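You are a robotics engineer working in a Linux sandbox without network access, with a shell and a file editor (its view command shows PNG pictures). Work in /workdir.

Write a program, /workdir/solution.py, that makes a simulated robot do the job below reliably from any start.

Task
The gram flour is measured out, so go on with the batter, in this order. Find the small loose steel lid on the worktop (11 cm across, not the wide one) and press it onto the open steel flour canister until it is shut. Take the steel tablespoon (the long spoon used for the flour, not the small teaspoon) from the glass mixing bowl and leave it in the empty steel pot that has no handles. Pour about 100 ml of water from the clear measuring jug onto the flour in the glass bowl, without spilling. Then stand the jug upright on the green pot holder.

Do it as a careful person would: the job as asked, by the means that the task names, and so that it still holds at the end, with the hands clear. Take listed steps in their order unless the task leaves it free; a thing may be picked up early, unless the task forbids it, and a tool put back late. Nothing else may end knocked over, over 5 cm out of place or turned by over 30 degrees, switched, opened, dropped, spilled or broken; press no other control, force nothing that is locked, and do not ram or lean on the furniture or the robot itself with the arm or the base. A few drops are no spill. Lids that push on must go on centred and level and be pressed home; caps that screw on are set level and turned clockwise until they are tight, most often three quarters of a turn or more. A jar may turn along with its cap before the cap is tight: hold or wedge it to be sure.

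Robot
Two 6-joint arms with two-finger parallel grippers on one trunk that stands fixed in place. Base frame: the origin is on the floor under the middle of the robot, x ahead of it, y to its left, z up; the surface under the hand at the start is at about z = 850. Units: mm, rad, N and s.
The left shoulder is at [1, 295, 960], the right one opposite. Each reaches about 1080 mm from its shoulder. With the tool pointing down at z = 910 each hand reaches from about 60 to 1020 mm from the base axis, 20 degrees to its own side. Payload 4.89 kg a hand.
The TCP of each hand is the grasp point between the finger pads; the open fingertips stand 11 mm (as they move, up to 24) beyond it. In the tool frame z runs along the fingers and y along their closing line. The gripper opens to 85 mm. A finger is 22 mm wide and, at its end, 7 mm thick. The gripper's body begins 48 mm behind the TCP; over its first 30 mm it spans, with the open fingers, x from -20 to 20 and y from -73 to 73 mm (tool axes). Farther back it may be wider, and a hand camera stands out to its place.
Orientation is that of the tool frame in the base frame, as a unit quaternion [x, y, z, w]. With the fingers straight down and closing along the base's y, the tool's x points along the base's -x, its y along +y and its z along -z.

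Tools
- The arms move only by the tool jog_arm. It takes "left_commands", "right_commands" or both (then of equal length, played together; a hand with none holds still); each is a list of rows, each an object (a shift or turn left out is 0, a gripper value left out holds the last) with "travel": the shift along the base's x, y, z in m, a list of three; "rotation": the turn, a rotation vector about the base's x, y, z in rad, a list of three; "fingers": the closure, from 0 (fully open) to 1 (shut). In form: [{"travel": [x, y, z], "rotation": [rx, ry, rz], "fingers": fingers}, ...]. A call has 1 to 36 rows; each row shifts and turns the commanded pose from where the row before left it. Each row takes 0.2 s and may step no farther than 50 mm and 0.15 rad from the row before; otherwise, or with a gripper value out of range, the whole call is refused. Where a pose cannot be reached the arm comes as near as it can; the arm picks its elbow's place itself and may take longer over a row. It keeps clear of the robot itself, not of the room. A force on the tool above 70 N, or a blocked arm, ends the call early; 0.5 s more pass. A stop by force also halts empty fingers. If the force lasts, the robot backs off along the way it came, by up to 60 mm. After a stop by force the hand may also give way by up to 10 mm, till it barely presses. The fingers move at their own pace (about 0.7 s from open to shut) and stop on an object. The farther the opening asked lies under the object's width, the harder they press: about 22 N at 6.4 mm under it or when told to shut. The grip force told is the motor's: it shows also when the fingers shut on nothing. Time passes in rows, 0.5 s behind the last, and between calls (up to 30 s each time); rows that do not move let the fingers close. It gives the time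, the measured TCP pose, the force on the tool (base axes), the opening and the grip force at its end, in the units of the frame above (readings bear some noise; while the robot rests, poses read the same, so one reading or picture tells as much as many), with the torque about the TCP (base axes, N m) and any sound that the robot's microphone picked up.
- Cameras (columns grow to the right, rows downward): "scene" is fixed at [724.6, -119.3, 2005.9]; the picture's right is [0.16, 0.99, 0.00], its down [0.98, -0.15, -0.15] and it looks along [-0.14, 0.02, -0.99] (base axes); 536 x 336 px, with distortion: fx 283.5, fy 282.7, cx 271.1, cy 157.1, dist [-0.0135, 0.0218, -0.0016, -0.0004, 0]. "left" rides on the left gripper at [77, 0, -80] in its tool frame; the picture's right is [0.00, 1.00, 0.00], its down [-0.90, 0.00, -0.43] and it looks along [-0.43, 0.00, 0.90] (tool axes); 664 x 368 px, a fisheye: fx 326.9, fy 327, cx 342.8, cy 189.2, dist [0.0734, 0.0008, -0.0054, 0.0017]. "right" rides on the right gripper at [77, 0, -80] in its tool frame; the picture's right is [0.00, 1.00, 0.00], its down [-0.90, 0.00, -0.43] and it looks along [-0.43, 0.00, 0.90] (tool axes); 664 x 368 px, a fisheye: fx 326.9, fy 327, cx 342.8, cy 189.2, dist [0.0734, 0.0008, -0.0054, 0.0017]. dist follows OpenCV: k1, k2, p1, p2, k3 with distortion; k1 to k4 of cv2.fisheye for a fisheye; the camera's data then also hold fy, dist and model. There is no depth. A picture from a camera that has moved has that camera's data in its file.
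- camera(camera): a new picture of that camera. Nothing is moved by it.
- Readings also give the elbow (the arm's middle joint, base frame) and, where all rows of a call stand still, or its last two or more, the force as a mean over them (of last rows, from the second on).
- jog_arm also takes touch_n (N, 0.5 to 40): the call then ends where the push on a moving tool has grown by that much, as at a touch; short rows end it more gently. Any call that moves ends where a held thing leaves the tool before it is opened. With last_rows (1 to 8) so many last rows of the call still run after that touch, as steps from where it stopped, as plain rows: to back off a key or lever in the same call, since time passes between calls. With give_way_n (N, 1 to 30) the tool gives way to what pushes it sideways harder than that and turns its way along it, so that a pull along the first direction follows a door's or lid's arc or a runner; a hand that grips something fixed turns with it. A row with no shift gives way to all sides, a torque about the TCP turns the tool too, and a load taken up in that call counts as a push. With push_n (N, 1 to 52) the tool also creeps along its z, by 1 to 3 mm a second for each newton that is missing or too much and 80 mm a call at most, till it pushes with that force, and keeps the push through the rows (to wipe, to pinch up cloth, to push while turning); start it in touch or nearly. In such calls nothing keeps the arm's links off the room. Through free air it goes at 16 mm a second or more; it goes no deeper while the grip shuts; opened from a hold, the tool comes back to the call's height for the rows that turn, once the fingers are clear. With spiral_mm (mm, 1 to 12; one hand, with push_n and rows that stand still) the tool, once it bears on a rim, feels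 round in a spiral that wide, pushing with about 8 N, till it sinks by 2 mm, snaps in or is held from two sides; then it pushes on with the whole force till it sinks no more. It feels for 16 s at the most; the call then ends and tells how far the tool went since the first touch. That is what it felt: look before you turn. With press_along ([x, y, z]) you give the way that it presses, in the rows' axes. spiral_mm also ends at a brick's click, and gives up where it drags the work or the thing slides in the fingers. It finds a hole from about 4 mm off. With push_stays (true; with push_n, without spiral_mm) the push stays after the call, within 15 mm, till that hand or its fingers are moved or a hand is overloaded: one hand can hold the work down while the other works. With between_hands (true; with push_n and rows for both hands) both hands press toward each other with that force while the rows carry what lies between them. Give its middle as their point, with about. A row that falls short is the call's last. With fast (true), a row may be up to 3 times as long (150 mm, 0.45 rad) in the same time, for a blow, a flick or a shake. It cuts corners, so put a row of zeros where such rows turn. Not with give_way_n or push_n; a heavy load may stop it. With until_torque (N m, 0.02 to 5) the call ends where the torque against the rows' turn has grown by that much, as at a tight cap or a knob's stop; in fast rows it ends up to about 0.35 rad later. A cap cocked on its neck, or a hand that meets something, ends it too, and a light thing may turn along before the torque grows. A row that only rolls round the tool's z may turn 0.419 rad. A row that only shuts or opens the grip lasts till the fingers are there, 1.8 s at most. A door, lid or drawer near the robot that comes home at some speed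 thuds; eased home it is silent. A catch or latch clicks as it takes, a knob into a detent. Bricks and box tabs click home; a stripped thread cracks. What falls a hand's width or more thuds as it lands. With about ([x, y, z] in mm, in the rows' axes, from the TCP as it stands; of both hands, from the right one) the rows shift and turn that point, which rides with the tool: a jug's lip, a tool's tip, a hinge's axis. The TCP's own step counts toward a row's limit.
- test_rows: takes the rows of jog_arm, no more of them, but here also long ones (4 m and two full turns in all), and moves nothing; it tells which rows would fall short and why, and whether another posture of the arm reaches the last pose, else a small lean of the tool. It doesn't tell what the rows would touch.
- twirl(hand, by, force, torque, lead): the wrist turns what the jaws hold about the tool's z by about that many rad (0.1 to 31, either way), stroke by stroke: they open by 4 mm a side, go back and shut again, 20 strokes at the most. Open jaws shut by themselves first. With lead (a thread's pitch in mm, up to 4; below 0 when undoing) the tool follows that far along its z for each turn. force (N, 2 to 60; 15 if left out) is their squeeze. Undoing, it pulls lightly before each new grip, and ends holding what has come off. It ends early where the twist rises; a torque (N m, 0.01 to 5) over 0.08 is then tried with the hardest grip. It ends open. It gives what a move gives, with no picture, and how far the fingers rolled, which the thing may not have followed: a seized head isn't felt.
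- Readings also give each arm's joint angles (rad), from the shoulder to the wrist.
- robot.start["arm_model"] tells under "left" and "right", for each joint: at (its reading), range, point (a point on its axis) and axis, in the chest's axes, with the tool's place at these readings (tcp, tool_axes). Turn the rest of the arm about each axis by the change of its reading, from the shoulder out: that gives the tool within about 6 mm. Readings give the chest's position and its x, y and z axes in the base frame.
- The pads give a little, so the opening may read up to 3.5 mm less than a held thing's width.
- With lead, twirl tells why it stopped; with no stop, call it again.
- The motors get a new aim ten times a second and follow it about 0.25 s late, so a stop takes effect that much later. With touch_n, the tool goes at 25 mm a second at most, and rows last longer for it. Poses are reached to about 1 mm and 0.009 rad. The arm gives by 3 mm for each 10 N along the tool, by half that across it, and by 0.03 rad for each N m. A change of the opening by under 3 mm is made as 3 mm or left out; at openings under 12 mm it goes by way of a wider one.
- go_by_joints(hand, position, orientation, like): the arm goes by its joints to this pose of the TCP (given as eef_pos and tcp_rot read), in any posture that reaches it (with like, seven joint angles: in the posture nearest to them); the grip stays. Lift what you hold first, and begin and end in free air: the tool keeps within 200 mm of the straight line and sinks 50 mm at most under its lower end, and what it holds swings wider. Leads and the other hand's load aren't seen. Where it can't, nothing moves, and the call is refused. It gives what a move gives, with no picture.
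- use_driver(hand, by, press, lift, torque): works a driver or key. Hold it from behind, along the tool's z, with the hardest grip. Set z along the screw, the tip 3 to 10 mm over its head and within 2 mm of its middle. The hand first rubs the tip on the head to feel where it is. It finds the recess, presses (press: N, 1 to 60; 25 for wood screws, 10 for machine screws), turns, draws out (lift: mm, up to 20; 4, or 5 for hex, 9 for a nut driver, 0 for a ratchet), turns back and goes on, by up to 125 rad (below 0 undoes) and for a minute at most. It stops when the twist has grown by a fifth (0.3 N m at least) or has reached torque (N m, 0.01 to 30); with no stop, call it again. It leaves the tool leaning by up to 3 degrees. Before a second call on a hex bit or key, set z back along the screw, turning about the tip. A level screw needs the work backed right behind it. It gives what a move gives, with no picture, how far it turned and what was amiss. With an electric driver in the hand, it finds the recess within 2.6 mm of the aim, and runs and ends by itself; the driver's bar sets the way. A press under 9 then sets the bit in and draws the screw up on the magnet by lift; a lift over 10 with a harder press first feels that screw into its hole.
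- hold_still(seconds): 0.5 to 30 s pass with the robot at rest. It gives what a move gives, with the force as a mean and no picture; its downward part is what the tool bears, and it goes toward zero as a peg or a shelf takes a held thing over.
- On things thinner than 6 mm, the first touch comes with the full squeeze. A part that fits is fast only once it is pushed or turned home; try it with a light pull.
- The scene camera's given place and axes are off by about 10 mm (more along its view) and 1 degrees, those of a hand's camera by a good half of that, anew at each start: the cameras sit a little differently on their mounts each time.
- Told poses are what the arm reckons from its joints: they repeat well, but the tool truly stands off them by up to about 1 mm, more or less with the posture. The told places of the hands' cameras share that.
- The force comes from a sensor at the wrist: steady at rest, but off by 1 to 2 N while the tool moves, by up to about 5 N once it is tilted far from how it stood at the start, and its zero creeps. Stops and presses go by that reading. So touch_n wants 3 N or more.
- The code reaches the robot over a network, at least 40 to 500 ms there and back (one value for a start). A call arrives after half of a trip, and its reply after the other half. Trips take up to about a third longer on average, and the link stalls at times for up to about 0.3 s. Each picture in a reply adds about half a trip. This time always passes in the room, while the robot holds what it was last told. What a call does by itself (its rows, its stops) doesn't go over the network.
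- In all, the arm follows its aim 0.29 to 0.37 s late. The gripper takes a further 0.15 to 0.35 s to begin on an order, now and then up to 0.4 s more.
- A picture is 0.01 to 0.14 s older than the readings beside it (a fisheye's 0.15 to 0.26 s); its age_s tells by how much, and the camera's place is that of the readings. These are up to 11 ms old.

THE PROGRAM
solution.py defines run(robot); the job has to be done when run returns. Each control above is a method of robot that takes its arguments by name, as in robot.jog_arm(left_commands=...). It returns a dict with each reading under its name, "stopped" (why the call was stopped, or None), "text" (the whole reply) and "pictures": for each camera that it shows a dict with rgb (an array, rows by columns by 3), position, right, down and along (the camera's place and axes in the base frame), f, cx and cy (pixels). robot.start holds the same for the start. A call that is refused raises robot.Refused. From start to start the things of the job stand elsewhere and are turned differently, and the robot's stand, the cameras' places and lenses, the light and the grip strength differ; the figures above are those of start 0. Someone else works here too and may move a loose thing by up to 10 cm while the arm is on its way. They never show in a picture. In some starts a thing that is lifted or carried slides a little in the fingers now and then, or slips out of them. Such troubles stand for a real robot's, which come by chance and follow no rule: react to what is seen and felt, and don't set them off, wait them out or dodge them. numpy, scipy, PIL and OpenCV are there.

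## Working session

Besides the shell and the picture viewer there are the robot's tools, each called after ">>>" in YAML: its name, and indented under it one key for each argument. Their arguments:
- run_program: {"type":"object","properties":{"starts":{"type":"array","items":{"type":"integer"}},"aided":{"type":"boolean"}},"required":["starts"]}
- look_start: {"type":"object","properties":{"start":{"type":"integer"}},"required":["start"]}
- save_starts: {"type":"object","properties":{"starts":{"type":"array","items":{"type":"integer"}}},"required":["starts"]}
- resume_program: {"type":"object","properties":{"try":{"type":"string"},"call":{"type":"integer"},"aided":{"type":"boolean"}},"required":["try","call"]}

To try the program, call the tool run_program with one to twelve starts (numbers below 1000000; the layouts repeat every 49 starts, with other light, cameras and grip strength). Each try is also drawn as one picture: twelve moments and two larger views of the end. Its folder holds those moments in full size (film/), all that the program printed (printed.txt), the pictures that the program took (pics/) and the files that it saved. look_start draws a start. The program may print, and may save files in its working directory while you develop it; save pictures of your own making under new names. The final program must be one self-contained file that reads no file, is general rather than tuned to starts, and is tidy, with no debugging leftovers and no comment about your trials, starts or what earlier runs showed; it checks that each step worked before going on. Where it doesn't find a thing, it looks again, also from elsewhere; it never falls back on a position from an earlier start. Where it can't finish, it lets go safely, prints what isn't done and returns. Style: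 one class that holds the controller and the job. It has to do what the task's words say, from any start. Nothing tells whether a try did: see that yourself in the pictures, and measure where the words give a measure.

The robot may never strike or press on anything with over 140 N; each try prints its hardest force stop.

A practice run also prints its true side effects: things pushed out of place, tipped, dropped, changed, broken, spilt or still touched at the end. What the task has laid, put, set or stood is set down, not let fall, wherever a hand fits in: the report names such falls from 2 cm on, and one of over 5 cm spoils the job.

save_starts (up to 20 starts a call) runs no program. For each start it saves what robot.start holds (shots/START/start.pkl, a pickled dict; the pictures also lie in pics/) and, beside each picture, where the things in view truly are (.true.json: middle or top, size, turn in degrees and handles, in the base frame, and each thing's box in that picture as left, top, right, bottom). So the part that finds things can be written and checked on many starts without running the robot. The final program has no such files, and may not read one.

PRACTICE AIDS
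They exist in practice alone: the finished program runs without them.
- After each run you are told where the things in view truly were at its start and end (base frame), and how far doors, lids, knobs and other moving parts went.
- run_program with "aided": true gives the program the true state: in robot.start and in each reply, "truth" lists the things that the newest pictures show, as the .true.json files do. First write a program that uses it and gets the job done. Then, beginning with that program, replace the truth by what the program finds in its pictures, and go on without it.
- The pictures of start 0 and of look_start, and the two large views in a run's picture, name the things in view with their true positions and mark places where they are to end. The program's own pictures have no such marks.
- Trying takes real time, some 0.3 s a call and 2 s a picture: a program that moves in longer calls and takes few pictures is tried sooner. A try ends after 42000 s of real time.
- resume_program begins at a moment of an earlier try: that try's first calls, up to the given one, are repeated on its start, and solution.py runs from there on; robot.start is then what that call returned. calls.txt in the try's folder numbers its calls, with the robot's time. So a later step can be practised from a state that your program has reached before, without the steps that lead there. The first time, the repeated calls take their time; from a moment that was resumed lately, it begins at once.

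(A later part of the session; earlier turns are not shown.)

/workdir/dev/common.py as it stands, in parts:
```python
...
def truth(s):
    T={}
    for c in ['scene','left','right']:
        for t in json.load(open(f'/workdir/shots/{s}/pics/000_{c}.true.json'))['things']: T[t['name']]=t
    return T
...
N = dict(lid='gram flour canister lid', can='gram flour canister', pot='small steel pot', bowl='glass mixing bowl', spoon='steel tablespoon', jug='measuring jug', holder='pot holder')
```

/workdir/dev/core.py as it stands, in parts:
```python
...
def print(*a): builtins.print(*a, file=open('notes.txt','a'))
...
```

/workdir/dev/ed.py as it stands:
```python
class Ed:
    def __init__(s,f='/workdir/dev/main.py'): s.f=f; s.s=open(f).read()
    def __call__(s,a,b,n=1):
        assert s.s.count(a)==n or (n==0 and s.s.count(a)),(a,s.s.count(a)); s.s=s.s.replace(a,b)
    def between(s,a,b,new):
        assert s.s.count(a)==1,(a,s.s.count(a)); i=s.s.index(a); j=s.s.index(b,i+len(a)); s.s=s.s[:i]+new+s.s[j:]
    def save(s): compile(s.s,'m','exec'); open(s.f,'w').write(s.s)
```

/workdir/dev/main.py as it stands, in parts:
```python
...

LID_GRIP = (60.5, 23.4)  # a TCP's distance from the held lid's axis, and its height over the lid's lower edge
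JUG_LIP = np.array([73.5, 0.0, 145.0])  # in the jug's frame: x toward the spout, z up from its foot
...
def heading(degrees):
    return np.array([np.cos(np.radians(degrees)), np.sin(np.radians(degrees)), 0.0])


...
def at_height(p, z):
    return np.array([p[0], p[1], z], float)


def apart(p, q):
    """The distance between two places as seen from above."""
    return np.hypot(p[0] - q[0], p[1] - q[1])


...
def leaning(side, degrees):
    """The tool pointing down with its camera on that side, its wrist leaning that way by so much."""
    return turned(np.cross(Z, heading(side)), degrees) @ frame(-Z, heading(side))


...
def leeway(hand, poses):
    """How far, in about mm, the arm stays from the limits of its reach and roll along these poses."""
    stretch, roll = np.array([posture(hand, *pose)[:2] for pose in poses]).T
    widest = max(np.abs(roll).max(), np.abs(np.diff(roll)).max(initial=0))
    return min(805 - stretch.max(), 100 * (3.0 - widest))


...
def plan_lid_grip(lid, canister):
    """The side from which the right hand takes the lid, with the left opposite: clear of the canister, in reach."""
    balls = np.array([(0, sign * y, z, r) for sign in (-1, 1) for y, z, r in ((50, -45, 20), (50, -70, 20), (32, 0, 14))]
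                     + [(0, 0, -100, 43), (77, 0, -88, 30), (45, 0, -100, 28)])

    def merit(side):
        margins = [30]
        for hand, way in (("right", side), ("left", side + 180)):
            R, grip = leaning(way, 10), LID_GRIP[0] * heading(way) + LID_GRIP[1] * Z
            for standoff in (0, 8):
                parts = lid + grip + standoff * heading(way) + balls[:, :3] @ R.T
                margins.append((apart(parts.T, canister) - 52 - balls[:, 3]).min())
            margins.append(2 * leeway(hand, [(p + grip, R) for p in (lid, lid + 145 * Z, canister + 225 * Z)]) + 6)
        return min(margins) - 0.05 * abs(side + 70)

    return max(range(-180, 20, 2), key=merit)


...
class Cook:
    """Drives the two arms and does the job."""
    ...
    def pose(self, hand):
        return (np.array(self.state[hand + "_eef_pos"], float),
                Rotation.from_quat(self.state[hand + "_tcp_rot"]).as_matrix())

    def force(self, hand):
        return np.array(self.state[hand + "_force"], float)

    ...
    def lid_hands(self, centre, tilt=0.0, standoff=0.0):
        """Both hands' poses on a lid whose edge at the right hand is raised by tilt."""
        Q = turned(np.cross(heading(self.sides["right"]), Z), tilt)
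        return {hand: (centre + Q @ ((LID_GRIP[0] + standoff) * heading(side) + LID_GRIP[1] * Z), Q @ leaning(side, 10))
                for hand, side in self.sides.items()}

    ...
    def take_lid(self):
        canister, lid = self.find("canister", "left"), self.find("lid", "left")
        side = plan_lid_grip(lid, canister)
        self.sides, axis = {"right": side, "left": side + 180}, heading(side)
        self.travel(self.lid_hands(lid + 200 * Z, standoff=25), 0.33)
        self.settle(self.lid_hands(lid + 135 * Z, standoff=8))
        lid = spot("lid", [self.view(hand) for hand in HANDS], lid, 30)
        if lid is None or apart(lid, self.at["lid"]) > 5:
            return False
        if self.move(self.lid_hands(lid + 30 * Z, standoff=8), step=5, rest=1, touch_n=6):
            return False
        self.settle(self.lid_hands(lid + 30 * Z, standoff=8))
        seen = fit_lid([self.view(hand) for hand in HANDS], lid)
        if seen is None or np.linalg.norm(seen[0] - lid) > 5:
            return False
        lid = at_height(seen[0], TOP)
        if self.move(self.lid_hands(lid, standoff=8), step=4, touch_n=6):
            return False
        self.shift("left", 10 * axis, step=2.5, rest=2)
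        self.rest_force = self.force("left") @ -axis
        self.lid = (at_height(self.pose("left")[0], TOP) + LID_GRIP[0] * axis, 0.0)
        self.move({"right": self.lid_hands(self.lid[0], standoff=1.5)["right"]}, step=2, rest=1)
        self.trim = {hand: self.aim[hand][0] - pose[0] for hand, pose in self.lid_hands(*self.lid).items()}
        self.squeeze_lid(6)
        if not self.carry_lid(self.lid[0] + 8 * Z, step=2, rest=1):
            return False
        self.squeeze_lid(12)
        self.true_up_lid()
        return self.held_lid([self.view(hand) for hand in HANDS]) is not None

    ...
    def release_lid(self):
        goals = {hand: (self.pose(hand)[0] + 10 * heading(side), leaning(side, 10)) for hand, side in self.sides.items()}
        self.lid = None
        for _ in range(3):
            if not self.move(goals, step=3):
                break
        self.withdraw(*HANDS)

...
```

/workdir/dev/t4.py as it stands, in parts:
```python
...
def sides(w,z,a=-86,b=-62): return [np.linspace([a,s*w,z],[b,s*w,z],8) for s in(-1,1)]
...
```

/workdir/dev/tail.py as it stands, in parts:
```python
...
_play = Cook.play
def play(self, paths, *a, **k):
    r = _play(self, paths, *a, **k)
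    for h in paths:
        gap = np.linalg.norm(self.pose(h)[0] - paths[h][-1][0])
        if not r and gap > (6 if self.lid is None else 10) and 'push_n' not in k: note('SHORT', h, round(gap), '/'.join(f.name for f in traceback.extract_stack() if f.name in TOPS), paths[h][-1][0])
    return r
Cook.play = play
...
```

```bash
cd /workdir; for s in 21 22 23 24 25 26 27 28 29 31; do echo == $s; awk '/press_lid #/{p=1} p' runs/023_start$s/notes.txt | grep -E "STOP|SHORT|MOVED|> (take_spoon|lay_spoon|shift_jug|pour )|water_in" | sed -e 's/stopped in row//' -e 's/the held thing left the tool/LEFT/' | cut -c1-135 ; done
```

```text
== 21
  208 > take_spoon #38  = 0 T[752, -227, 1085] y-152 t20 w16.3 
  237 > lay_spoon #43  = True T[346, -125, 904] y-131 t19 w85.1 
  255   water_in_jug #50  = 336.94   
  288 > shift_jug #51 ([ 750.8 -320.1  850. ]) = None T[753, -305, 922] y82 t0 w38.0 
  300   water_in_jug #56  = 339.69   
  365 > pour #59 ([ 900.8 -130.1  850. ] 66.03) = True T[757, -308, 922] y83 t0 w32.7 (66.03 0.00 0.00)
  375   water_in_jug #64  = 243.98   
  421 > shift_jug #68 ([ 367.2 -377.5  862. ]) = None T[370, -363, 933] y84 t1 w38.0 
  435 SHORT right 52 stand_jug/locate_jug/look/travel [ 274.5 -407.5 1112.3]
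  438   water_in_jug #75  = 245.31   
== 22
  203 > take_spoon #36  = 3 T[801, -174, 1084] y-152 t20 w16.3 
  232 > lay_spoon #41  = True T[458, -78, 904] y-142 t19 w85.1 
  249   water_in_jug #48  = 390.76   
  278 > shift_jug #49 ([ 802.1 -270.1  850. ]) = None T[806, -256, 922] y79 t0 w38.0 
  288   water_in_jug #54  = 388.76   
  301 STOP pour_water/pour/carry/carry_along  9 (right hand): LEFT; t z 1319.4 1065.8 w0.0
  306 > pour #55 ([952.1 -80.1 850. ] 63.56) = False T[808, -239, 922] y80 t0 w32.0 
  321   water_in_jug #62  = 390.51   
  383 > pour #65 ([952.5 -79.8 850. ] 63.56) = True T[817, -235, 922] y84 t0 w32.4 (63.56 0.00 0.00)
  394   water_in_jug #70  = 293.06   
  439 > shift_jug #74 ([ 428.2 -296.   862. ]) = None T[430, -284, 933] y82 t1 w38.0 
  457   water_in_jug #81  = 287.85   
== 23
  207 > take_spoon #36  = 0 T[801, -223, 1084] y-151 t20 w16.3 
  237 > lay_spoon #41  = True T[409, -142, 904] y-140 t19 w85.2 
  255   water_in_jug #48  = 429.64   
  289 > shift_jug #49 ([ 801.7 -321.6  850. ]) = None T[804, -307, 922] y82 t0 w37.9 
  301   water_in_jug #54  = 426.54   
  364 > pour #57 ([ 951.7 -131.6  850. ] 61.78) = True T[808, -310, 922] y83 t0 w31.9 (61.50 0.40 0.40)
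  374   water_in_jug #62  = 341.48   
  420 > shift_jug #66 ([ 430.8 -415.2  862. ]) = None T[433, -402, 933] y81 t1 w37.9 
  433 SHORT right 11 stand_jug/locate_jug/look/travel [ 333.9 -435.9 1112.3]
  435 SHORT right 96 stand_jug/locate_jug/look/travel [ 373.9 -338.2 1112.3]
  435   water_in_jug #73  = 334.31   
== 24
  190 > take_spoon #36  = 0 T[752, -174, 1085] y-152 t20 w16.8 
  217 > lay_spoon #41  = True T[368, -34, 904] y-131 t19 w85.1 
  232   water_in_jug #48  = 454.96   
  255 > shift_jug #49 ([ 753.6 -271.   850. ]) = None T[756, -256, 922] y81 t0 w38.1 
  266   water_in_jug #54  = 455.54   
  326 > pour #57 ([903.6 -81.  850. ] 60.62) = True T[759, -258, 922] y84 t0 w32.3 (60.62 0.00 0.00)
  335   water_in_jug #62  = 357.89   
  379 > shift_jug #66 ([ 398.8 -266.2  862. ]) = None T[401, -253, 933] y83 t1 w38.1 
  395   water_in_jug #73  = 360.51   
== 25
  292 > take_spoon #50  = 3 T[800, -173, 1085] y-152 t20 w16.6 
  323 > lay_spoon #55  = True T[430, -86, 904] y-141 t19 w85.3 
  341   water_in_jug #62  = 391.85   
  376 SHORT right 6 pour_water/shift_jug/set_down/withdraw [ 864.9 -253.  1079.6]
  376 > shift_jug #63 ([ 802.4 -270.   850. ]) = None T[804, -258, 922] y81 t0 w38.2 
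  388   water_in_jug #68  = 390.60   
  454 > pour #71 ([952.4 -80.  850. ] 63.51) = True T[813, -255, 922] y81 t0 w32.0 (63.51 0.00 0.00)
  465   water_in_jug #76  = 299.27   
  512 > shift_jug #80 ([ 457.  -367.2  862. ]) = None T[459, -353, 933] y82 t1 w38.2 
  530   water_in_jug #87  = 296.04   
== 26
  190 > take_spoon #36  = 0 T[752, -227, 1084] y-152 t20 w16.8 
  217 > lay_spoon #41  = True T[381, -141, 904] y-142 t19 w85.1 
  232   water_in_jug #48  = 422.53   
  261 > shift_jug #49 ([ 751.4 -320.1  850. ]) = None T[753, -308, 922] y84 t0 w38.1 
  270   water_in_jug #54  = 421.91   
  329 > pour #57 ([ 901.4 -130.1  850. ] 62.10) = True T[757, -310, 922] y85 t0 w32.3 (61.75 0.50 0.50)
  338   water_in_jug #62  = 331.91   
  382 > shift_jug #66 ([ 382.8 -369.2  862. ]) = None T[384, -355, 933] y84 t1 w38.1 
  395 SHORT right 43 stand_jug/locate_jug/look/travel [ 289.7 -401.3 1112.3]
  398   water_in_jug #73  = None   
== 27
  212 > take_spoon #36  = 0 T[752, -227, 1085] y-152 t20 w16.7 
  244 > lay_spoon #41  = True T[364, -136, 904] y-140 t19 w85.3 
  263   water_in_jug #48  = 398.74   
  291 > shift_jug #49 ([ 753.1 -320.2  850. ]) = None T[755, -307, 922] y81 t0 w38.1 
  304   water_in_jug #54  = 394.73   
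  370 > pour #57 ([ 903.1 -130.2  850. ] 63.20) = True T[759, -308, 922] y83 t0 w32.6 (63.20 0.00 0.00)
  381   water_in_jug #62  = 294.23   
  427 > shift_jug #66 ([ 401.5 -403.2  862. ]) = None T[405, -389, 933] y83 t1 w38.1 
  442 SHORT right 29 stand_jug/locate_jug/look/travel [ 307.9 -423.9 1112.3]
  443 SHORT right 98 stand_jug/locate_jug/look/travel [ 343.  -324.4 1112.3]
  443   water_in_jug #73  = 285.47   
== 28
  185 > take_spoon #36  = 0 T[801, -224, 1084] y-152 t20 w16.8 
  213 > lay_spoon #41  = True T[450, -103, 904] y-141 t19 w85.3 
  228   water_in_jug #48  = 467.73   
  255 > shift_jug #49 ([ 802.3 -321.6  850. ]) = None T[805, -308, 922] y82 t0 w38.0 
  265   water_in_jug #54  = 466.66   
  322 > pour #57 ([ 952.3 -131.6  850. ] 60.03) = True T[817, -301, 922] y91 t0 w31.9 (59.47 0.80 0.80)
  331   water_in_jug #62  = 357.62   
  372 > shift_jug #66 ([ 470.2 -432.   862. ]) = None T[470, -418, 933] y90 t1 w38.0 
  387   water_in_jug #73  = 354.27   
== 29
  188 > take_spoon #36  = 3 T[801, -122, 1085] y-153 t21 w16.4 
  215 > lay_spoon #41  = True T[445, 11, 905] y-133 t19 w85.3 
  230   water_in_jug #48  = 364.79   
  258 > shift_jug #49 ([ 801.9 -222.9  850. ]) = None T[805, -209, 922] y84 t0 w38.0 
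  266   water_in_jug #54  = 364.66   
  328 > pour #57 ([951.9 -32.9 850. ] 64.75) = True T[808, -212, 922] y84 t0 w32.8 (64.75 0.00 0.00)
  337   water_in_jug #62  = 257.85   
  380 > shift_jug #66 ([ 420.2 -234.2  862. ]) = None T[425, -222, 933] y78 t1 w38.0 
  396   water_in_jug #73  = 265.26   
== 31
  235 > take_spoon #45  = 6 T[802, -124, 1085] y-152 t20 w16.8 
  264 > lay_spoon #50  = True T[435, 93, 905] y-130 t19 w85.2 
  281   water_in_jug #57  = 416.08   
  311 > shift_jug #58 ([ 802.6 -220.8  850. ]) = None T[805, -207, 922] y81 t0 w38.1 
  324   water_in_jug #63  = 409.04   
  387 > pour #66 ([952.6 -30.8 850. ] 62.40) = True T[808, -207, 922] y82 t0 w32.0 (62.40 0.00 -0.60)
  397   water_in_jug #71  = 309.58   
  442 > shift_jug #75 ([ 451.5 -240.   862. ]) = None T[454, -226, 933] y82 t1 w38.1 
  460   water_in_jug #82  = 310.51   
```

```bash
cd /workdir/dev
cat > build.py <<'E'
import sys
s=open('/workdir/dev/main.py').read()
if 'final' not in sys.argv: s+=open('/workdir/dev/tail.py').read()
for a in sys.argv[1:]:
    if a=='lid': s+='\nCook.move_spoon = Cook.pour_water = Cook.stand_jug = lambda s: None\n'
    elif a.endswith('.py'): s+='\n'+open('/workdir/dev/'+a).read()
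open('/workdir/solution.py','w').write(s); compile(s,'s','exec')
E
cp main.py main_023.py
python3 - <<'E'
from ed import Ed
rep=Ed()
rep('LID_GRIP = (60.5, 23.4)  # a TCP\'s distance from the held lid\'s axis, and its height over the lid\'s lower edge',
    'LID_GRIP = (48.0, 15.5)  # a TCP\'s distance from the held lid\'s axis, and its height over the lid\'s lower edge\nLID_LEAN = 13.0')
rep('R, grip = leaning(way, 10),','R, grip = leaning(way, LID_LEAN),')
rep('Q @ leaning(side, 10))','Q @ leaning(side, LID_LEAN))')
rep('leaning(side, 10)) for hand, side','leaning(side, LID_LEAN)) for hand, side')
rep('standoff=25), 0.33)','standoff=25), 0.0)')
rep('((50, -45, 20), (50, -70, 20), (32, 0, 14))','((56, -40, 20), (54, -70, 20), (46, 0, 14))')
rep.save()
s=open('tail.py').read()
s=s.replace("    r = _play(self, paths, *a, **k)\n","""    r = _play(self, paths, *a, **k)
    if self.lid is not None:
        ax = heading(self.sides['right']); B = np.array([ax, np.cross(Z, ax), Z]); c = self.lid[0]; q = self.state
        builtins.print('%5.0f' % q['time_s'], traceback.extract_stack()[-3].name[:9].ljust(9), 'z%.0f t%.1f' % (c[2], self.lid[1]), 'L', B @ (self.pose('left')[0] - c), 'R', B @ (self.pose('right')[0] - c), 'F', B @ self.force('left'), B @ self.force('right'), 'w', q['left_gripper_width'], q['right_gripper_width'], 'g', q['left_grip_force'], q['right_grip_force'], 'STOP' if r else '', file=open('lid.txt', 'a'))
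""")
open('tail.py','w').write(s)
E
cat > v2.py <<'E'
from common import *
import main
from main import *
out=[]
for s in range(49):
    T=truth(s); lid=at_height(T[N['lid']]['centre'],850); can=at_height(T[N['can']]['centre'],850)
    side=plan_lid_grip(lid,can)
    balls = np.array([(0, sign * y, z, r) for sign in (-1, 1) for y, z, r in ((56, -40, 20), (54, -70, 20), (46, 0, 14))]+ [(0, 0, -100, 43), (77, 0, -88, 30), (45, 0, -100, 28)])
    m=[];l=[]
    for hand, way in (("right", side), ("left", side + 180)):
        R, grip = leaning(way, LID_LEAN), LID_GRIP[0] * heading(way) + LID_GRIP[1] * Z
        for so in (0,8):
            parts = lid + grip + so * heading(way) + balls[:, :3] @ R.T
            m.append((apart(parts.T, can) - 52 - balls[:, 3]).min())
        l.append(leeway(hand, [(p + grip, R) for p in (lid, lid + 145 * Z, can + 225 * Z)]))
    out.append((s,side,round(apart(lid,can)),round(min(m)),round(min(l))))
print(sorted(out,key=lambda o:o[3])[:8]); print(sorted(out,key=lambda o:o[4])[:8]); print([o[1] for o in out])
E
python3 v2.py; python3 build.py lid
```

```text
Traceback (most recent call last):
  File "/workdir/dev/v2.py", line 6, in <module>
    T=truth(s); lid=at_height(T[N['lid']]['centre'],850); can=at_height(T[N['can']]['centre'],850)
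                              ~^^^^^^^^^^
KeyError: 'gram flour canister lid'
```

```bash
cd /workdir/dev; sed -i "s/T=truth(s); lid=at_height(T\[N\['lid'\]\]\['centre'\],850);/T=truth(s); lid=at_height(np.array(T[N['bowl']]['centre'][:2])-[952,-81]+[490,310],850) if N['bowl'] in T else at_height(T[N['lid']]['centre'],850)\n    if N['can'] not in T: continue\n   /" v2.py; python3 v2.py
```

```text
[(11, -46, 140, -5, -3), (10, -162, 144, 14, 6), (29, -156, 147, 14, 5), (47, -26, 134, 14, 4), (24, -14, 141, 15, 5), (30, -52, 158, 15, 8), (9, -162, 149, 16, 7), (15, -164, 146, 16, 4)]
[(11, -46, 140, -5, -3), (15, -164, 146, 16, 4), (47, -26, 134, 14, 4), (13, -162, 143, 18, 5), (24, -14, 141, 15, 5), (29, -156, 147, 14, 5), (10, -162, 144, 14, 6), (9, -162, 149, 16, 7)]
[-22, -68, -50, -46, -64, -60, -16, -42, -48, -162, -162, -46, -70, -162, -70, -164, -56, -56, -52, -52, -24, -22, -70, -70, -14, -70, -52, -40, -160, -156, -52, -70, -48, -42, -68, -70, -72, -32, -118, -100, -46, -70, -50, -156, -70, -64, -72, -26, -10]
```

>>> run_program:
  starts: [20,21,23,25,30,16]
  aided: true

```text
start 20: the program ran to its end; ended at 194 s after 99 calls; force stops 0; side effects: none; picture: runs/024_start20/film.png
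truly, at the start (base frame, mm): gram flour canister middle [417.0, 146.0, 912.0], turned -85.0 degrees; steel tablespoon middle [868.0, -117.0, 905.0], turned -152.0 degrees; small steel pot middle [355.0, -97.0, 894.0], turned 73.0 degrees; measuring jug middle [715.0, -265.0, 922.0], turned -125.0 degrees; glass mixing bowl middle [902.0, -81.0, 890.0], turned -90.0 degrees; pot holder middle [383.0, -342.0, 856.0], turned -67.0 degrees; ladle middle [600.0, -50.0, 894.0], turned -86.0 degrees; gram flour canister lid middle [440.0, 310.0, 859.0], turned -90.0 degrees
truly, at the end (base frame, mm): gram flour canister middle [420.0, 145.0, 912.0], turned -87.0 degrees; steel tablespoon middle [868.0, -117.0, 905.0], turned -152.0 degrees; small steel pot middle [355.0, -97.0, 894.0], turned 73.0 degrees; measuring jug middle [715.0, -265.0, 922.0], turned -125.0 degrees; glass mixing bowl middle [902.0, -81.0, 890.0], turned -90.0 degrees; pot holder middle [383.0, -342.0, 856.0], turned -67.0 degrees; gram flour canister lid middle [420.0, 145.0, 970.0], turned -90.0 degrees
truly, parts that move: kitchen scale tare button slides from 0 (shut) to 2 (open) mm: -0 at the start, -0 to -0 on the way, -0 at the end; top brown cabinet drawer slides from 0 (shut) to 575 (open) mm: 0 at the start, 0 to 0 on the way, 0 at the end

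start 21: the program ran to its end; ended at 437 s after 228 calls; force stops 0; side effects: none; picture: runs/024_start21/film.png
truly, at the start (base frame, mm): gram flour canister middle [433.0, 92.0, 912.0], turned -149.0 degrees; steel tablespoon middle [868.0, -167.0, 905.0], turned -152.0 degrees; small steel pot middle [365.0, -103.0, 894.0], turned -123.0 degrees; measuring jug middle [690.0, -343.0, 922.0], turned -172.0 degrees; glass mixing bowl middle [902.0, -131.0, 890.0], turned -90.0 degrees; pot holder middle [368.0, -389.0, 856.0], turned -179.0 degrees; ladle middle [600.0, -100.0, 894.0], turned -86.0 degrees; chopped coriander bowl middle [705.0, -90.0, 868.0], turned -90.0 degrees; steel kadai pan middle [745.0, -640.0, 1036.0], turned -65.0 degrees; gram flour canister lid middle [440.0, 260.0, 859.0], turned -90.0 degrees; big burner knob middle [556.0, -640.0, 906.0], turned to 0.0 degrees (shut 0.0, open 170.0); skimmer middle [931.0, -520.0, 1237.0], turned -175.0 degrees; big burner pan support middle [745.0, -640.0, 964.0], turned -90.0 degrees; pot cupboard drawer middle [570.0, -340.0, 726.0], slid to 0.0 (shut 0.0, open 575.0)
truly, at the end (base frame, mm): gram flour canister middle [436.0, 93.0, 912.0], turned -147.0 degrees; steel tablespoon middle [868.0, -167.0, 905.0], turned -152.0 degrees; small steel pot middle [365.0, -103.0, 894.0], turned -123.0 degrees; measuring jug middle [690.0, -343.0, 922.0], turned -172.0 degrees; glass mixing bowl middle [902.0, -131.0, 890.0], turned -90.0 degrees; pot holder middle [368.0, -389.0, 856.0], turned -179.0 degrees
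truly, parts that move: big burner knob turns from 0 (shut) to 170 (open) degrees: 0 at the start, 0 to 0 on the way, 0 at the end; pot cupboard drawer slides from 0 (shut) to 575 (open) mm: 0 at the start, 0 to 0 on the way, 0 at the end; kitchen scale tare button slides from 0 (shut) to 2 (open) mm: -0 at the start, -0 to -0 on the way, -0 at the end; top brown cabinet drawer slides from 0 (shut) to 575 (open) mm: 0 at the start, 0 to 0 on the way, 0 at the end

start 23: the program ran to its end; ended at 161 s after 86 calls; force stops 0; side effects: none; picture: runs/024_start23/film.png
truly, at the start (base frame, mm): gram flour canister middle [378.0, 117.0, 912.0], turned 13.0 degrees; steel tablespoon middle [918.0, -167.0, 905.0], turned -152.0 degrees; small steel pot middle [430.0, -123.0, 894.0], turned 168.0 degrees; measuring jug middle [752.0, -361.0, 922.0], turned -168.0 degrees; glass mixing bowl middle [952.0, -131.0, 890.0], turned -90.0 degrees; pot holder middle [433.0, -402.0, 856.0], turned -5.0 degrees; gram flour canister lid middle [490.0, 260.0, 859.0], turned -90.0 degrees; chopped onion bowl middle [750.0, 100.0, 868.0], turned -90.0 degrees
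truly, at the end (base frame, mm): gram flour canister middle [379.0, 113.0, 912.0], turned 12.0 degrees; steel tablespoon middle [918.0, -167.0, 905.0], turned -152.0 degrees; small steel pot middle [430.0, -123.0, 894.0], turned 168.0 degrees; measuring jug middle [752.0, -361.0, 922.0], turned -168.0 degrees; glass mixing bowl middle [952.0, -131.0, 890.0], turned -90.0 degrees; pot holder middle [433.0, -402.0, 856.0], turned -5.0 degrees
truly, parts that move: kitchen scale tare button slides from 0 (shut) to 2 (open) mm: -0 at the start, -0 to -0 on the way, -0 at the end; top brown cabinet drawer slides from 0 (shut) to 575 (open) mm: 0 at the start, 0 to 0 on the way, 0 at the end

start 25: the program ran to its end; ended at 169 s after 86 calls; force stops 0; side effects: none; picture: runs/024_start25/film.png
truly, at the start (base frame, mm): gram flour canister middle [431.0, 114.0, 912.0], turned -137.0 degrees; steel tablespoon middle [918.0, -117.0, 905.0], turned -152.0 degrees; small steel pot middle [451.0, -67.0, 894.0], turned -80.0 degrees; measuring jug middle [814.0, -288.0, 922.0], turned -163.0 degrees; glass mixing bowl middle [952.0, -81.0, 890.0], turned -90.0 degrees; pot holder middle [467.0, -374.0, 856.0], turned -124.0 degrees; gram flour canister lid middle [490.0, 310.0, 859.0], turned -90.0 degrees; ladle middle [650.0, -50.0, 894.0], turned -86.0 degrees; big burner knob middle [606.0, -590.0, 906.0], turned to 0.0 degrees (shut 0.0, open 170.0); steel kadai pan middle [795.0, -590.0, 1036.0], turned -65.0 degrees; chopped onion bowl middle [750.0, 150.0, 868.0], turned -90.0 degrees; spice box lid middle [695.0, 360.0, 857.0], turned -90.0 degrees; big burner pan support middle [795.0, -590.0, 964.0], turned -90.0 degrees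; teaspoon middle [500.0, 500.0, 857.0], turned -90.0 degrees
truly, at the end (base frame, mm): gram flour canister middle [432.0, 112.0, 912.0], turned -135.0 degrees; steel tablespoon middle [918.0, -117.0, 905.0], turned -152.0 degrees; small steel pot middle [451.0, -67.0, 894.0], turned -80.0 degrees; measuring jug middle [814.0, -288.0, 922.0], turned -163.0 degrees; glass mixing bowl middle [952.0, -81.0, 890.0], turned -90.0 degrees; pot holder middle [467.0, -374.0, 856.0], turned -124.0 degrees
truly, parts that move: big burner knob turns from 0 (shut) to 170 (open) degrees: 0 at the start, 0 to 0 on the way, 0 at the end; kitchen scale tare button slides from 0 (shut) to 2 (open) mm: -0 at the start, -0 to -0 on the way, -0 at the end; top brown cabinet drawer slides from 0 (shut) to 575 (open) mm: 0 at the start, 0 to 0 on the way, 0 at the end; second brown cabinet drawer slides from 0 (shut) to 575 (open) mm: 0 at the start, 0 to 0 on the way, 0 at the end

start 30: the program ran to its end; ended at 146 s after 86 calls; force stops 0; side effects: none; picture: runs/024_start30/film.png
truly, at the start (base frame, mm): gram flour canister middle [419.0, 219.0, 912.0], turned -167.0 degrees; steel tablespoon middle [918.0, -67.0, 905.0], turned -152.0 degrees; small steel pot middle [416.0, -17.0, 894.0], turned -84.0 degrees; measuring jug middle [690.0, -254.0, 922.0], turned -174.0 degrees; glass mixing bowl middle [952.0, -31.0, 890.0], turned -90.0 degrees; pot holder middle [464.0, -242.0, 856.0], turned 19.0 degrees; ladle middle [650.0, 0.0, 894.0], turned -86.0 degrees; gram flour canister lid middle [490.0, 360.0, 859.0], turned -90.0 degrees
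truly, at the end (base frame, mm): gram flour canister middle [419.0, 218.0, 912.0], turned -167.0 degrees; steel tablespoon middle [918.0, -67.0, 905.0], turned -152.0 degrees; small steel pot middle [416.0, -17.0, 894.0], turned -84.0 degrees; measuring jug middle [690.0, -254.0, 922.0], turned -174.0 degrees; glass mixing bowl middle [952.0, -31.0, 890.0], turned -90.0 degrees; pot holder middle [464.0, -242.0, 856.0], turned 19.0 degrees; gram flour canister lid middle [419.0, 218.0, 970.0], turned -92.0 degrees
truly, parts that move: kitchen scale tare button slides from 0 (shut) to 2 (open) mm: -0 at the start, -0 to -0 on the way, -0 at the end; top brown cabinet drawer slides from 0 (shut) to 575 (open) mm: 0 at the start, 0 to 0 on the way, 0 at the end

start 16: the program ran to its end; ended at 152 s after 86 calls; force stops 0; side effects: none; picture: runs/024_start16/film.png
truly, at the start (base frame, mm): gram flour canister middle [447.0, 164.0, 912.0], turned -122.0 degrees; steel tablespoon middle [968.0, -117.0, 905.0], turned -152.0 degrees; small steel pot middle [450.0, -87.0, 894.0], turned -165.0 degrees; measuring jug middle [815.0, -265.0, 922.0], turned -125.0 degrees; glass mixing bowl middle [1002.0, -81.0, 890.0], turned -90.0 degrees; pot holder middle [481.0, -292.0, 856.0], turned -90.0 degrees; gram flour canister lid middle [540.0, 310.0, 859.0], turned -90.0 degrees; teaspoon middle [550.0, 500.0, 857.0], turned -90.0 degrees; spice box lid middle [745.0, 360.0, 857.0], turned -90.0 degrees
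truly, at the end (base frame, mm): gram flour canister middle [449.0, 162.0, 912.0], turned -119.0 degrees; steel tablespoon middle [968.0, -117.0, 905.0], turned -152.0 degrees; small steel pot middle [450.0, -87.0, 894.0], turned -165.0 degrees; measuring jug middle [815.0, -265.0, 922.0], turned -125.0 degrees; glass mixing bowl middle [1002.0, -81.0, 890.0], turned -90.0 degrees; pot holder middle [481.0, -292.0, 856.0], turned -90.0 degrees; gram flour canister lid middle [449.0, 162.0, 970.0], turned -91.0 degrees
truly, parts that move: kitchen scale tare button slides from 0 (shut) to 2 (open) mm: -0 at the start, -0 to -0 on the way, -0 at the end; top brown cabinet drawer slides from 0 (shut) to 575 (open) mm: 0 at the start, 0 to 0 on the way, 0 at the end
```

```bash
cd /workdir; for s in 20 21 23 25 30 16; do echo == $s; awk '/plan_lid_grip/{p=1} p' runs/024_start$s/notes.txt | grep -v "spot #" | cut -c1-130 | head -24; cat runs/024_start$s/printed.txt | head -3; done; cut -c1-170 runs/024_start30/lid.txt
```

```text
== 20
   88   plan_lid_grip #22  = -26   
  108   fit_lid #26  = ([439.2 311.3 850.7] [0.5 0.8 0. ]) T[440, 310, 859] y-90 t0  
  128   fit_lid #28  = ([440.5 312.4 858.9] [-0.1  0.3  0. ]) T[441, 312, 867] y-90 t1  
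  128 > take_lid #28  = True T[441, 312, 867] y-90 t1  
  136   fit_lid #30  = ([ 414.8  149.1 1076.7] [ 0.  -0.2  0. ]) T[415, 148, 1085] y-90 t1  
  158   fit_lid #32  = ([420.6 145.6 966.4] [0.7 0.1 0. ]) T[420, 145, 975] y-90 t1  
  164 > seat_lid #32  = True T[420, 145, 971] y-90 t0  
  175 touch press_lid  z 1003.8 1319.2 w85.2
  177 TEXT press_lid ['heard: snap']
  182 SHORT left 20 press_lid [ 420.8  145.5 1037.2]
  185 touch press_lid  z 1003.0 1319.2 w85.2
  192 > press_lid #32  = None T[420, 145, 970] y-90 t0  
== 21
   62   plan_lid_grip #16  = -22   
   81   fit_lid #20  = ([438.4 260.9 852.2] [1.2 1.4 0. ]) T[440, 260, 859] y-90 t0  
  100   fit_lid #22  = ([437.6 260.5 860. ] [0.6 1.1 0. ]) T[440, 260, 867] y-90 t1  
  100 > take_lid #22  = True T[440, 260, 867] y-90 t1  
  108   fit_lid #24  = ([ 432.6   90.9 1076.9] [ 0.5 -0.8  0. ]) T[432, 92, 1085] y-90 t0  
  129   fit_lid #26  = None T[435, 92, 981] y-90 t6  
  136   fit_lid #28  = ([ 431.2   91.5 1078.3] [-1.5 -0.   0. ]) T[432, 92, 1086] y-90 t2  
  157   fit_lid #30  = None T[436, 91, 980] y-90 t7  
  163   fit_lid #32  = ([ 431.5   91.4 1078.6] [-1.2 -0.7  0. ]) T[433, 92, 1086] y-90 t3  
  163 > seat_lid #32  = False T[433, 92, 1086] y-90 t3  
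  163   fit_lid #34  = ([ 431.6   91.4 1078.5] [-1.2 -0.8  0. ]) T[433, 92, 1086] y-90 t3  
  197   plan_lid_grip #38  = -20   
  216   fit_lid #42  = ([437.4 260.6 851.8] [1.2 1.5 0. ]) T[439, 260, 859] y-90 t0  
  236   fit_lid #44  = ([437.8 259.1 859.9] [-0.   1.3  0. ]) T[439, 260, 867] y-90 t0  
  236 > take_lid #44  = True T[439, 260, 867] y-90 t0  
  244   fit_lid #46  = ([ 437.1   88.5 1077.8] [ 0.1 -0.4  0. ]) T[436, 89, 1086] y-90 t1  
  264   fit_lid #48  = ([436.4  91.  972.4] [ 1.1 -1.9  0. ]) T[438, 91, 980] y-90 t5  
  264 MOVED gram flour canister [439.0, 91.0, 912.0] [435.0, 92.0, 928.0]
  268 MOVED gram flour canister [435.0, 92.0, 928.0] [428.0, 93.0, 912.0]
  271   fit_lid #50  = ([ 433.9   90.5 1077.9] [0.9 0.3 0. ]) T[435, 91, 1086] y-90 t1  
  274   fit_lid #52  = ([ 424.8   92.7 1077.2] [0.9 0.2 0. ]) T[426, 93, 1085] y-90 t1  
  284 MOVED gram flour canister [428.0, 93.0, 912.0] [433.0, 93.0, 912.0]
  294   fit_lid #54  = None T[432, 93, 981] y-90 t7  
  301   fit_lid #56  = ([ 425.9   92.8 1078.6] [-0.  -1.4  0. ]) T[427, 94, 1086] y-90 t3  
== 23
   63   plan_lid_grip #16  = -70   
   80   fit_lid #20  = ([490.1 259.2 851. ] [0.2 0.5 0. ]) T[490, 260, 859] y-90 t0  
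   98   fit_lid #22  = ([490.2 258.7 859.4] [0.3 0.4 0. ]) T[490, 259, 868] y-90 t0  
   98 > take_lid #22  = True T[490, 259, 868] y-90 t0  
  107   fit_lid #24  = ([ 378.6  119.3 1076.1] [0.2 0.2 0. ]) T[379, 119, 1085] y-90 t1  
  116 MOVED gram flour canister [378.0, 117.0, 912.0] [380.0, 114.0, 913.0]
  128   fit_lid #26  = ([379.4 113.1 967.4] [1.8 1.1 0. ]) T[380, 113, 976] y-90 t1  
  133 > seat_lid #26  = True T[379, 113, 971] y-92 t0  
  142 touch press_lid  z 1003.8 1320.0 w85.2
  144 TEXT press_lid ['heard: snap']
  150 SHORT left 20 press_lid [ 379.6  113.6 1036.9]
  152 touch press_lid  z 1002.6 1320.2 w85.2
  160 > press_lid #26  = None T[379, 113, 970] y-92 t0  
== 25
   66   plan_lid_grip #16  = -70   
   84   fit_lid #20  = ([489.9 311.  850.7] [0.2 0.4 0. ]) T[490, 310, 859] y-90 t0  
  104   fit_lid #22  = ([490.2 309.5 858.5] [0.5 0.1 0. ]) T[490, 309, 867] y-90 t1  
  104 > take_lid #22  = True T[490, 309, 867] y-90 t1  
  112   fit_lid #24  = ([ 429.8  116.3 1075.2] [-0.6 -0.3  0. ]) T[429, 116, 1084] y-90 t0  
  134   fit_lid #26  = ([431.5 113.5 966.6] [1.1 0.7 0. ]) T[432, 113, 975] y-90 t1  
  139 > seat_lid #26  = True T[431, 113, 971] y-91 t0  
  149 touch press_lid  z 1003.7 1320.4 w85.3
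  151 TEXT press_lid ['heard: snap']
  157 SHORT left 19 press_lid [ 431.7  113.4 1036.7]
  159 touch press_lid  z 1002.4 1320.1 w85.3
  167 > press_lid #26  = None T[432, 112, 970] y-91 t0  
== 30
   56   plan_lid_grip #16  = -50   
   73   fit_lid #20  = ([489.1 360.  850.7] [ 0.3 -0.2  0. ]) T[490, 360, 859] y-90 t0  
   89   fit_lid #22  = ([490.2 359.2 858.6] [-0.1 -0.9  0. ]) T[491, 359, 868] y-89 t0  
   89 > take_lid #22  = True T[491, 359, 868] y-89 t0  
   96   fit_lid #24  = ([ 415.7  218.7 1076.5] [ 0.3 -0.6  0. ]) T[417, 219, 1085] y-89 t0  
  116   fit_lid #26  = ([418.9 217.8 967.1] [1.1 0.3 0. ]) T[420, 218, 976] y-89 t1  
  120 > seat_lid #26  = True T[419, 218, 971] y-92 t0  
  129 touch press_lid  z 1003.3 1319.7 w85.1
  131 TEXT press_lid ['heard: snap']
  136 SHORT left 20 press_lid [ 419.4  217.7 1036.7]
  138 touch press_lid  z 1002.4 1319.7 w85.1
  145 > press_lid #26  = None T[419, 218, 970] y-92 t0  
== 16
   58   plan_lid_grip #16  = -56   
   76   fit_lid #20  = ([541.5 309.5 851.3] [0.3 0.1 0. ]) T[540, 310, 859] y-90 t0  
   93   fit_lid #22  = ([543.1 307.2 859.3] [-0.6  0.6  0. ]) T[541, 308, 867] y-91 t1  
   93 > take_lid #22  = True T[541, 308, 867] y-91 t1  
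  100   fit_lid #24  = ([ 450.6  163.4 1076.6] [ 0.  -0.8  0. ]) T[449, 164, 1084] y-91 t1  
  120   fit_lid #26  = ([449.2 163.1 966.8] [1.9 1.5 0. ]) T[449, 162, 975] y-90 t1  
  125 > seat_lid #26  = True T[448, 163, 971] y-91 t0  
  134 touch press_lid  z 1004.2 1321.4 w85.2
  136 TEXT press_lid ['heard: snap']
  142 SHORT left 21 press_lid [ 449.6  163.1 1037.5]
  144 touch press_lid  z 1003.1 1321.5 w85.2
  151 > press_lid #26  = None T[449, 162, 970] y-91 t0  
   80 take_lid  z850 t0.0 L [-48.1  -0.1  14.8] R [50.1 -0.1 14.6] F [-0.6  1.  -0.5] [ 0.6  0.2 -0.5] w 85.1 85.1 g 0.2 0.1 
   81 squeeze_l z850 t0.0 L [-47.6  -0.9  14.8] R [49.3  0.1 15. ] F [-3.1 -0.3 -0.3] [ 2.5  1.3 -0.5] w 85.6 85.1 g 0.4 0.5 
   82 squeeze_l z850 t0.0 L [-46.7  -0.5  14.6] R [49.4  0.5 14.9] F [-5.9 -0.8 -0.3] [ 4.9  1.3 -0.3] w 85.6 85.1 g 0.5 0.0 
   84 carry_lid z850 t0.0 L [-46.6  -1.2  22.9] R [49.3  0.7 22.4] F [-4.6 -0.5 -0.4] [ 4.   1.6 -1.7] w 85.6 85.1 g 0.2 0.5 
   85 squeeze_l z858 t0.0 L [-46.5  -1.1  14.7] R [49.2  0.7 14.8] F [-8.3 -0.5 -0.4] [ 7.5  1.8 -1.4] w 86.1 85.6 g 0.2 0.2 
   86 squeeze_l z858 t0.0 L [-46.   -1.2  15.2] R [49.4  0.9 15.2] F [-11.1  -0.2  -0.8] [11.3  1.2 -0.9] w 86.1 86.1 g 0.1 0.9 
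   88 squeeze_l z858 t0.0 L [-45.8  -0.4  14.5] R [49.6  1.2 15.1] F [-11.9  -0.6  -1. ] [12.   2.  -0.8] w 86.1 86.1 g 0.5 0.3 
   89 true_up_l z858 t0.0 L [-47.7  -0.5  15. ] R [47.7  0.5 15.7] F [-11.4  -1.9  -0.4] [12.1  3.  -1. ] w 86.1 86.1 g 0.0 1.0 
   93 carry_lid z858 t0.0 L [-47.6  -0.8 152.4] R [ 47.4   0.3 151.9] F [-12.6  -1.6  -0.6] [12.3  3.1 -0.9] w 86.1 86.1 g 0.4 0.1 
   96 carry_lid z995 t0.0 L [  12.3 -147.7   95.9] R [ 107.3 -147.1   95.8] F [-13.   -1.8  -0.5] [12.4  2.9 -0.6] w 86.4 86.1 g 0.6 0.6 
   99 carry_lid z1075 t0.0 L [-50.7  -0.1 -68.9] R [ 44.6   0.5 -68. ] F [-13.7  -2.3  -0.8] [12.1  2.6  0. ] w 86.4 86.1 g 0.8 0.6 
  101 carry_lid z990 t0.0 L [-48.2  -1.1   4.8] R [46.6 -0.5 13.1] F [-13.1  -0.7  -1.7] [12.6  0.9  0.8] w 86.4 86.1 g 0.5 0.4 
  103 true_up_l z983 t4.5 L [-49.3  -0.6  11.6] R [45.6 -0.1 19.9] F [-12.8  -2.7  -1.4] [12.2  2.8  0.6] w 86.4 86.1 g 0.7 0.3 
  105 carry_lid z983 t4.5 L [-49.4  -0.6   3.2] R [45.3 -0.  11.5] F [-12.8  -2.5  -1.3] [12.4  3.7  1.3] w 86.4 86.1 g 0.1 0.6 
  108 carry_lid z975 t4.5 L [-42.7  -1.   11.9] R [52.2 -0.3 19.5] F [-14.1  -2.5  -1.5] [11.8  3.   0.2] w 86.4 86.1 g 0.6 0.2 
  113 seat_lid  z975 t4.5 L [-47.   -0.9  10.6] R [48.1 -0.   9.7] F [-13.3  -2.9  -0.5] [12.9  4.  -0.1] w 86.4 86.1 g 0.6 0.6 
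  116 carry_lid z970 t0.0 L [-48.6  -0.5  12.1] R [46.7  0.1 11.3] F [-11.4  -3.9   0.2] [12.   4.3 -1. ] w 86.4 86.1 g 0.8 0.8 
```

```bash
cd /workdir; sed -n 8,34p runs/024_start21/lid.txt | cut -c1-140; tail -22 runs/024_start21/notes.txt | grep -v "spot #"| cut -c1-130; sed -n 12,18p runs/024_start20/lid.txt | cut -c1-140
```

```text
   99 squeeze_l z858 t0.0 L [-45.7   0.1  14. ] R [48.3 -0.1 15.8] F [-13.2   1.5  -1.3] [12.1 -1.3 -0.5] w 85.9 85.9 g 0.3 0.2 
  100 true_up_l z858 t0.0 L [-47.6   0.1  15.1] R [45.9 -0.  15.8] F [-12.1   1.4  -1.3] [11.6 -1.6  0.2] w 85.9 85.9 g 0.5 0.7 
  104 carry_lid z858 t0.0 L [-47.9  -0.1 152.9] R [ 45.8  -0.3 151.8] F [-13.1   1.   -0.4] [12.4 -0.5 -1.6] w 85.9 85.9 g 0.2 0.7 
  108 carry_lid z995 t0.0 L [   8.4 -159.3   96.1] R [ 101.9 -159.1   95.5] F [-12.9   1.8  -0.5] [11.4 -1.4 -0.2] w 86.3 86.3 g 0.3 0.7 
  112 carry_lid z1075 t0.0 L [-52.4   0.9 -67.8] R [ 40.9   0.5 -69. ] F [-14.2   0.6   0.1] [12.  -0.6  0.9] w 86.3 86.3 g 0.4 0.2 
  114 carry_lid z990 t0.0 L [-49.1  -0.4   5.9] R [44.3 -0.4 13.1] F [-12.2   0.   -0.9] [10.5 -0.3  1. ] w 86.3 86.3 g 0.3 0.7 
  116 true_up_l z983 t4.5 L [-48.9   0.7  11.7] R [44.2  0.4 19.2] F [-12.7   0.6  -1.2] [11.1 -0.8  1. ] w 86.3 86.3 g 0.1 0.3 
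  118 carry_lid z983 t4.5 L [-48.9   0.7   3.5] R [44.   0.7 11.8] F [-11.8   1.2  -1. ] [10.9 -0.9  1.5] w 86.3 86.3 g 0.2 0.7 
  122 carry_lid z975 t4.5 L [-42.5   0.7  11.2] R [51.   0.4 19.5] F [-13.2   1.   -2.1] [10.  -1.3  1.8] w 86.3 86.3 g 0.2 0.9 
  127 seat_lid  z975 t4.5 L [-46.6   0.3  10.5] R [46.6  0.4 14.1] F [-12.    1.1   0. ] [ 9.7 -0.8  9.1] w 86.3 86.3 g 0.5 0.3 
  129 carry_lid z970 t0.0 L [-47.9   0.6  13. ] R [45.7  0.9 16. ] F [-13.8   2.8   2.9] [10.3  0.8 11.5] w 86.3 86.3 g 0.3 0.8 
  133 carry_lid z966 t0.0 L [-47.    0.4  35.9] R [46.5  0.7 34.9] F [-12.3   1.9  -0.4] [10.8 -1.6 -0.6] w 86.3 86.3 g 0.6 0.2 
  136 carry_lid z986 t0.0 L [-49.8   0.6 104.5] R [ 43.5   0.7 103.2] F [-14.2   1.9  -1.1] [12.2 -1.4 -0.2] w 86.3 86.3 g 0.3 0.8 
  139 carry_lid z1075 t0.0 L [-48.3   1.1 -69.7] R [ 45.    1.  -70.6] F [-13.6   0.5   0.6] [11.8 -0.3  0.3] w 86.3 86.3 g 0.3 0.6 
  142 carry_lid z990 t0.0 L [-47.4   0.3   5.3] R [45.7  0.1 12. ] F [-12.6   0.8  -0.3] [10.9 -0.6  1.7] w 86.3 86.3 g 0.0 0.3 
  143 true_up_l z983 t4.5 L [-48.9   0.6  11.4] R [44.2  0.3 19.2] F [-13.    0.8  -1. ] [12.  -0.9  0.6] w 86.3 86.3 g 0.5 0.8 
  146 carry_lid z983 t4.5 L [-49.    0.6   2.9] R [43.7  0.3 11.3] F [-12.9   0.5  -1.7] [11.1 -1.   2. ] w 86.3 86.3 g 0.6 0.8 
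  149 carry_lid z975 t4.5 L [-42.4   0.   10.7] R [50.6 -0.4 19.3] F [-13.    1.2  -1.6] [10.3 -1.4  1.2] w 86.3 86.3 g 0.2 1.0 
  154 seat_lid  z975 t4.5 L [-47.    0.2  10.6] R [46.4 -0.1 11.9] F [-11.5  -0.4   0. ] [ 9.6 -1.2  5. ] w 86.3 86.3 g 0.0 0.2 
  157 carry_lid z970 t0.0 L [-48.4  -0.4  12.1] R [45.1 -0.2 15.7] F [-12.1  -0.2   1.6] [ 8.4 -3.8 12.5] w 86.3 86.3 g 0.9 1.0 
  161 carry_lid z966 t0.0 L [-47.8  -0.1  34.9] R [45.5 -0.2 34. ] F [-12.1   0.2  -1. ] [10.4 -0.2 -0.2] w 86.3 86.3 g 0.5 0.7 
  163 carry_lid z986 t0.0 L [-51.9  -0.9 104.6] R [ 41.7  -0.8 103. ] F [-12.1   0.3   0.3] [11.2 -0.8 -1. ] w 86.3 86.3 g 0.5 0.3 
  166 carry_lid z1075 t0.0 L [-48.   -0.   15.5] R [45.5  0.2 14.1] F [-12.    0.4  -0.1] [11.  -0.8 -1. ] w 86.3 86.3 g 0.3 0.3 
  170 carry_lid z1075 t0.0 L [-104.8  157.5  -60.2] R [-11.1 157.3 -61.5] F [-11.7  -0.3  -0.1] [10.4  0.4  0.2] w 86.3 86.3 g 0.2 0.3 
  175 carry_lid z1000 t0.0 L [ -48.1    0.3 -133.1] R [  45.4   -0.1 -134.4] F [-11.7   1.3   0.2] [10.7 -0.9  0.7] w 86.3 86.3 g 0.0 0.8 
  224 take_lid  z850 t0.0 L [-48.   -0.   15.2] R [50.  -0.1 15.1] F [-0.9  0.2 -1. ] [-0.5 -0.4  1.2] w 85.1 85.1 g 0.1 0.1 
  225 squeeze_l z850 t0.0 L [-47.4   0.   15.6] R [48.9 -0.2 14.9] F [-2.6  1.9 -1.1] [ 0.9 -1.1  0.6] w 85.5 85.1 g 0.6 0.3 
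  294   fit_lid #54  = None T[432, 93, 981] y-90 t7  
  301   fit_lid #56  = ([ 425.9   92.8 1078.6] [-0.  -1.4  0. ]) T[427, 94, 1086] y-90 t3  
  301 > seat_lid #56  = False T[427, 94, 1086] y-90 t3  
  301   fit_lid #58  = ([ 425.9   92.9 1078.6] [ 0.1 -1.4  0. ]) T[427, 94, 1086] y-90 t3  
  335   plan_lid_grip #62  = -20   
  354   fit_lid #66  = ([436.  261.6 852.3] [1.  1.8 0. ]) T[438, 261, 859] y-87 t0  
  374   fit_lid #68  = ([435.8 261.4 859.7] [0.5 1.5 0. ]) T[437, 262, 867] y-87 t1  
  374 > take_lid #68  = True T[437, 262, 867] y-87 t1  
  382   fit_lid #70  = ([ 433.9   91.9 1077.6] [0.8 0.  0. ]) T[433, 92, 1085] y-87 t1  
  403   fit_lid #72  = ([437.4  91.7 967.8] [0.9 0.1 0. ]) T[437, 92, 975] y-87 t1  
  408 > seat_lid #72  = True T[436, 93, 971] y-88 t0  
  418 touch press_lid  z 1003.8 1319.5 w85.1
  421 TEXT press_lid ['heard: snap']
  426 SHORT left 20 press_lid [ 437.5   91.4 1037. ]
  428 touch press_lid  z 1002.7 1319.4 w85.1
  436 > press_lid #72  = None T[436, 93, 970] y-88 t0  
  140 carry_lid z1075 t0.0 L [-48.4  -2.  -68.8] R [ 45.7  -1.3 -68.3] F [-13.1   0.7  -0.4] [13.3 -1.   0. ] w 86.4 86.4 g 0.3 0.8 
  143 carry_lid z990 t0.0 L [-49.2  -0.9   5.1] R [44.3 -0.1 14.1] F [-12.7   0.5  -1.3] [12.6 -1.   0.8] w 86.4 86.4 g 0.1 0.7 
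  144 true_up_l z983 t4.5 L [-49.2  -0.2  10.7] R [44.5  0.2 19.6] F [-13.2  -0.5  -2.1] [13.2  0.   1.5] w 86.4 86.4 g 0.7 0.6 
  147 carry_lid z983 t4.5 L [-49.   -0.7   3.4] R [44.8  0.1 11. ] F [-14.4   1.   -1.7] [14.2 -1.1  1.1] w 86.4 86.4 g 0.3 0.7 
  150 carry_lid z975 t4.5 L [-43.1  -0.9  11.2] R [50.7 -0.2 18.9] F [-14.5   0.7  -2. ] [13.  -0.7  0.4] w 86.4 86.4 g 0.4 0.8 
  156 seat_lid  z975 t4.5 L [-47.4  -0.4  11. ] R [46.8  0.   9.8] F [-13.1  -0.7   0.3] [13.3 -0.1 -0.6] w 86.4 86.4 g 0.2 0.6 
  158 carry_lid z970 t0.0 L [-48.9  -0.4  12. ] R [45.4  0.1 10.5] F [-13.4   0.4  -0.4] [13.3 -0.4 -0.8] w 86.4 86.4 g 0.6 0.4 
```

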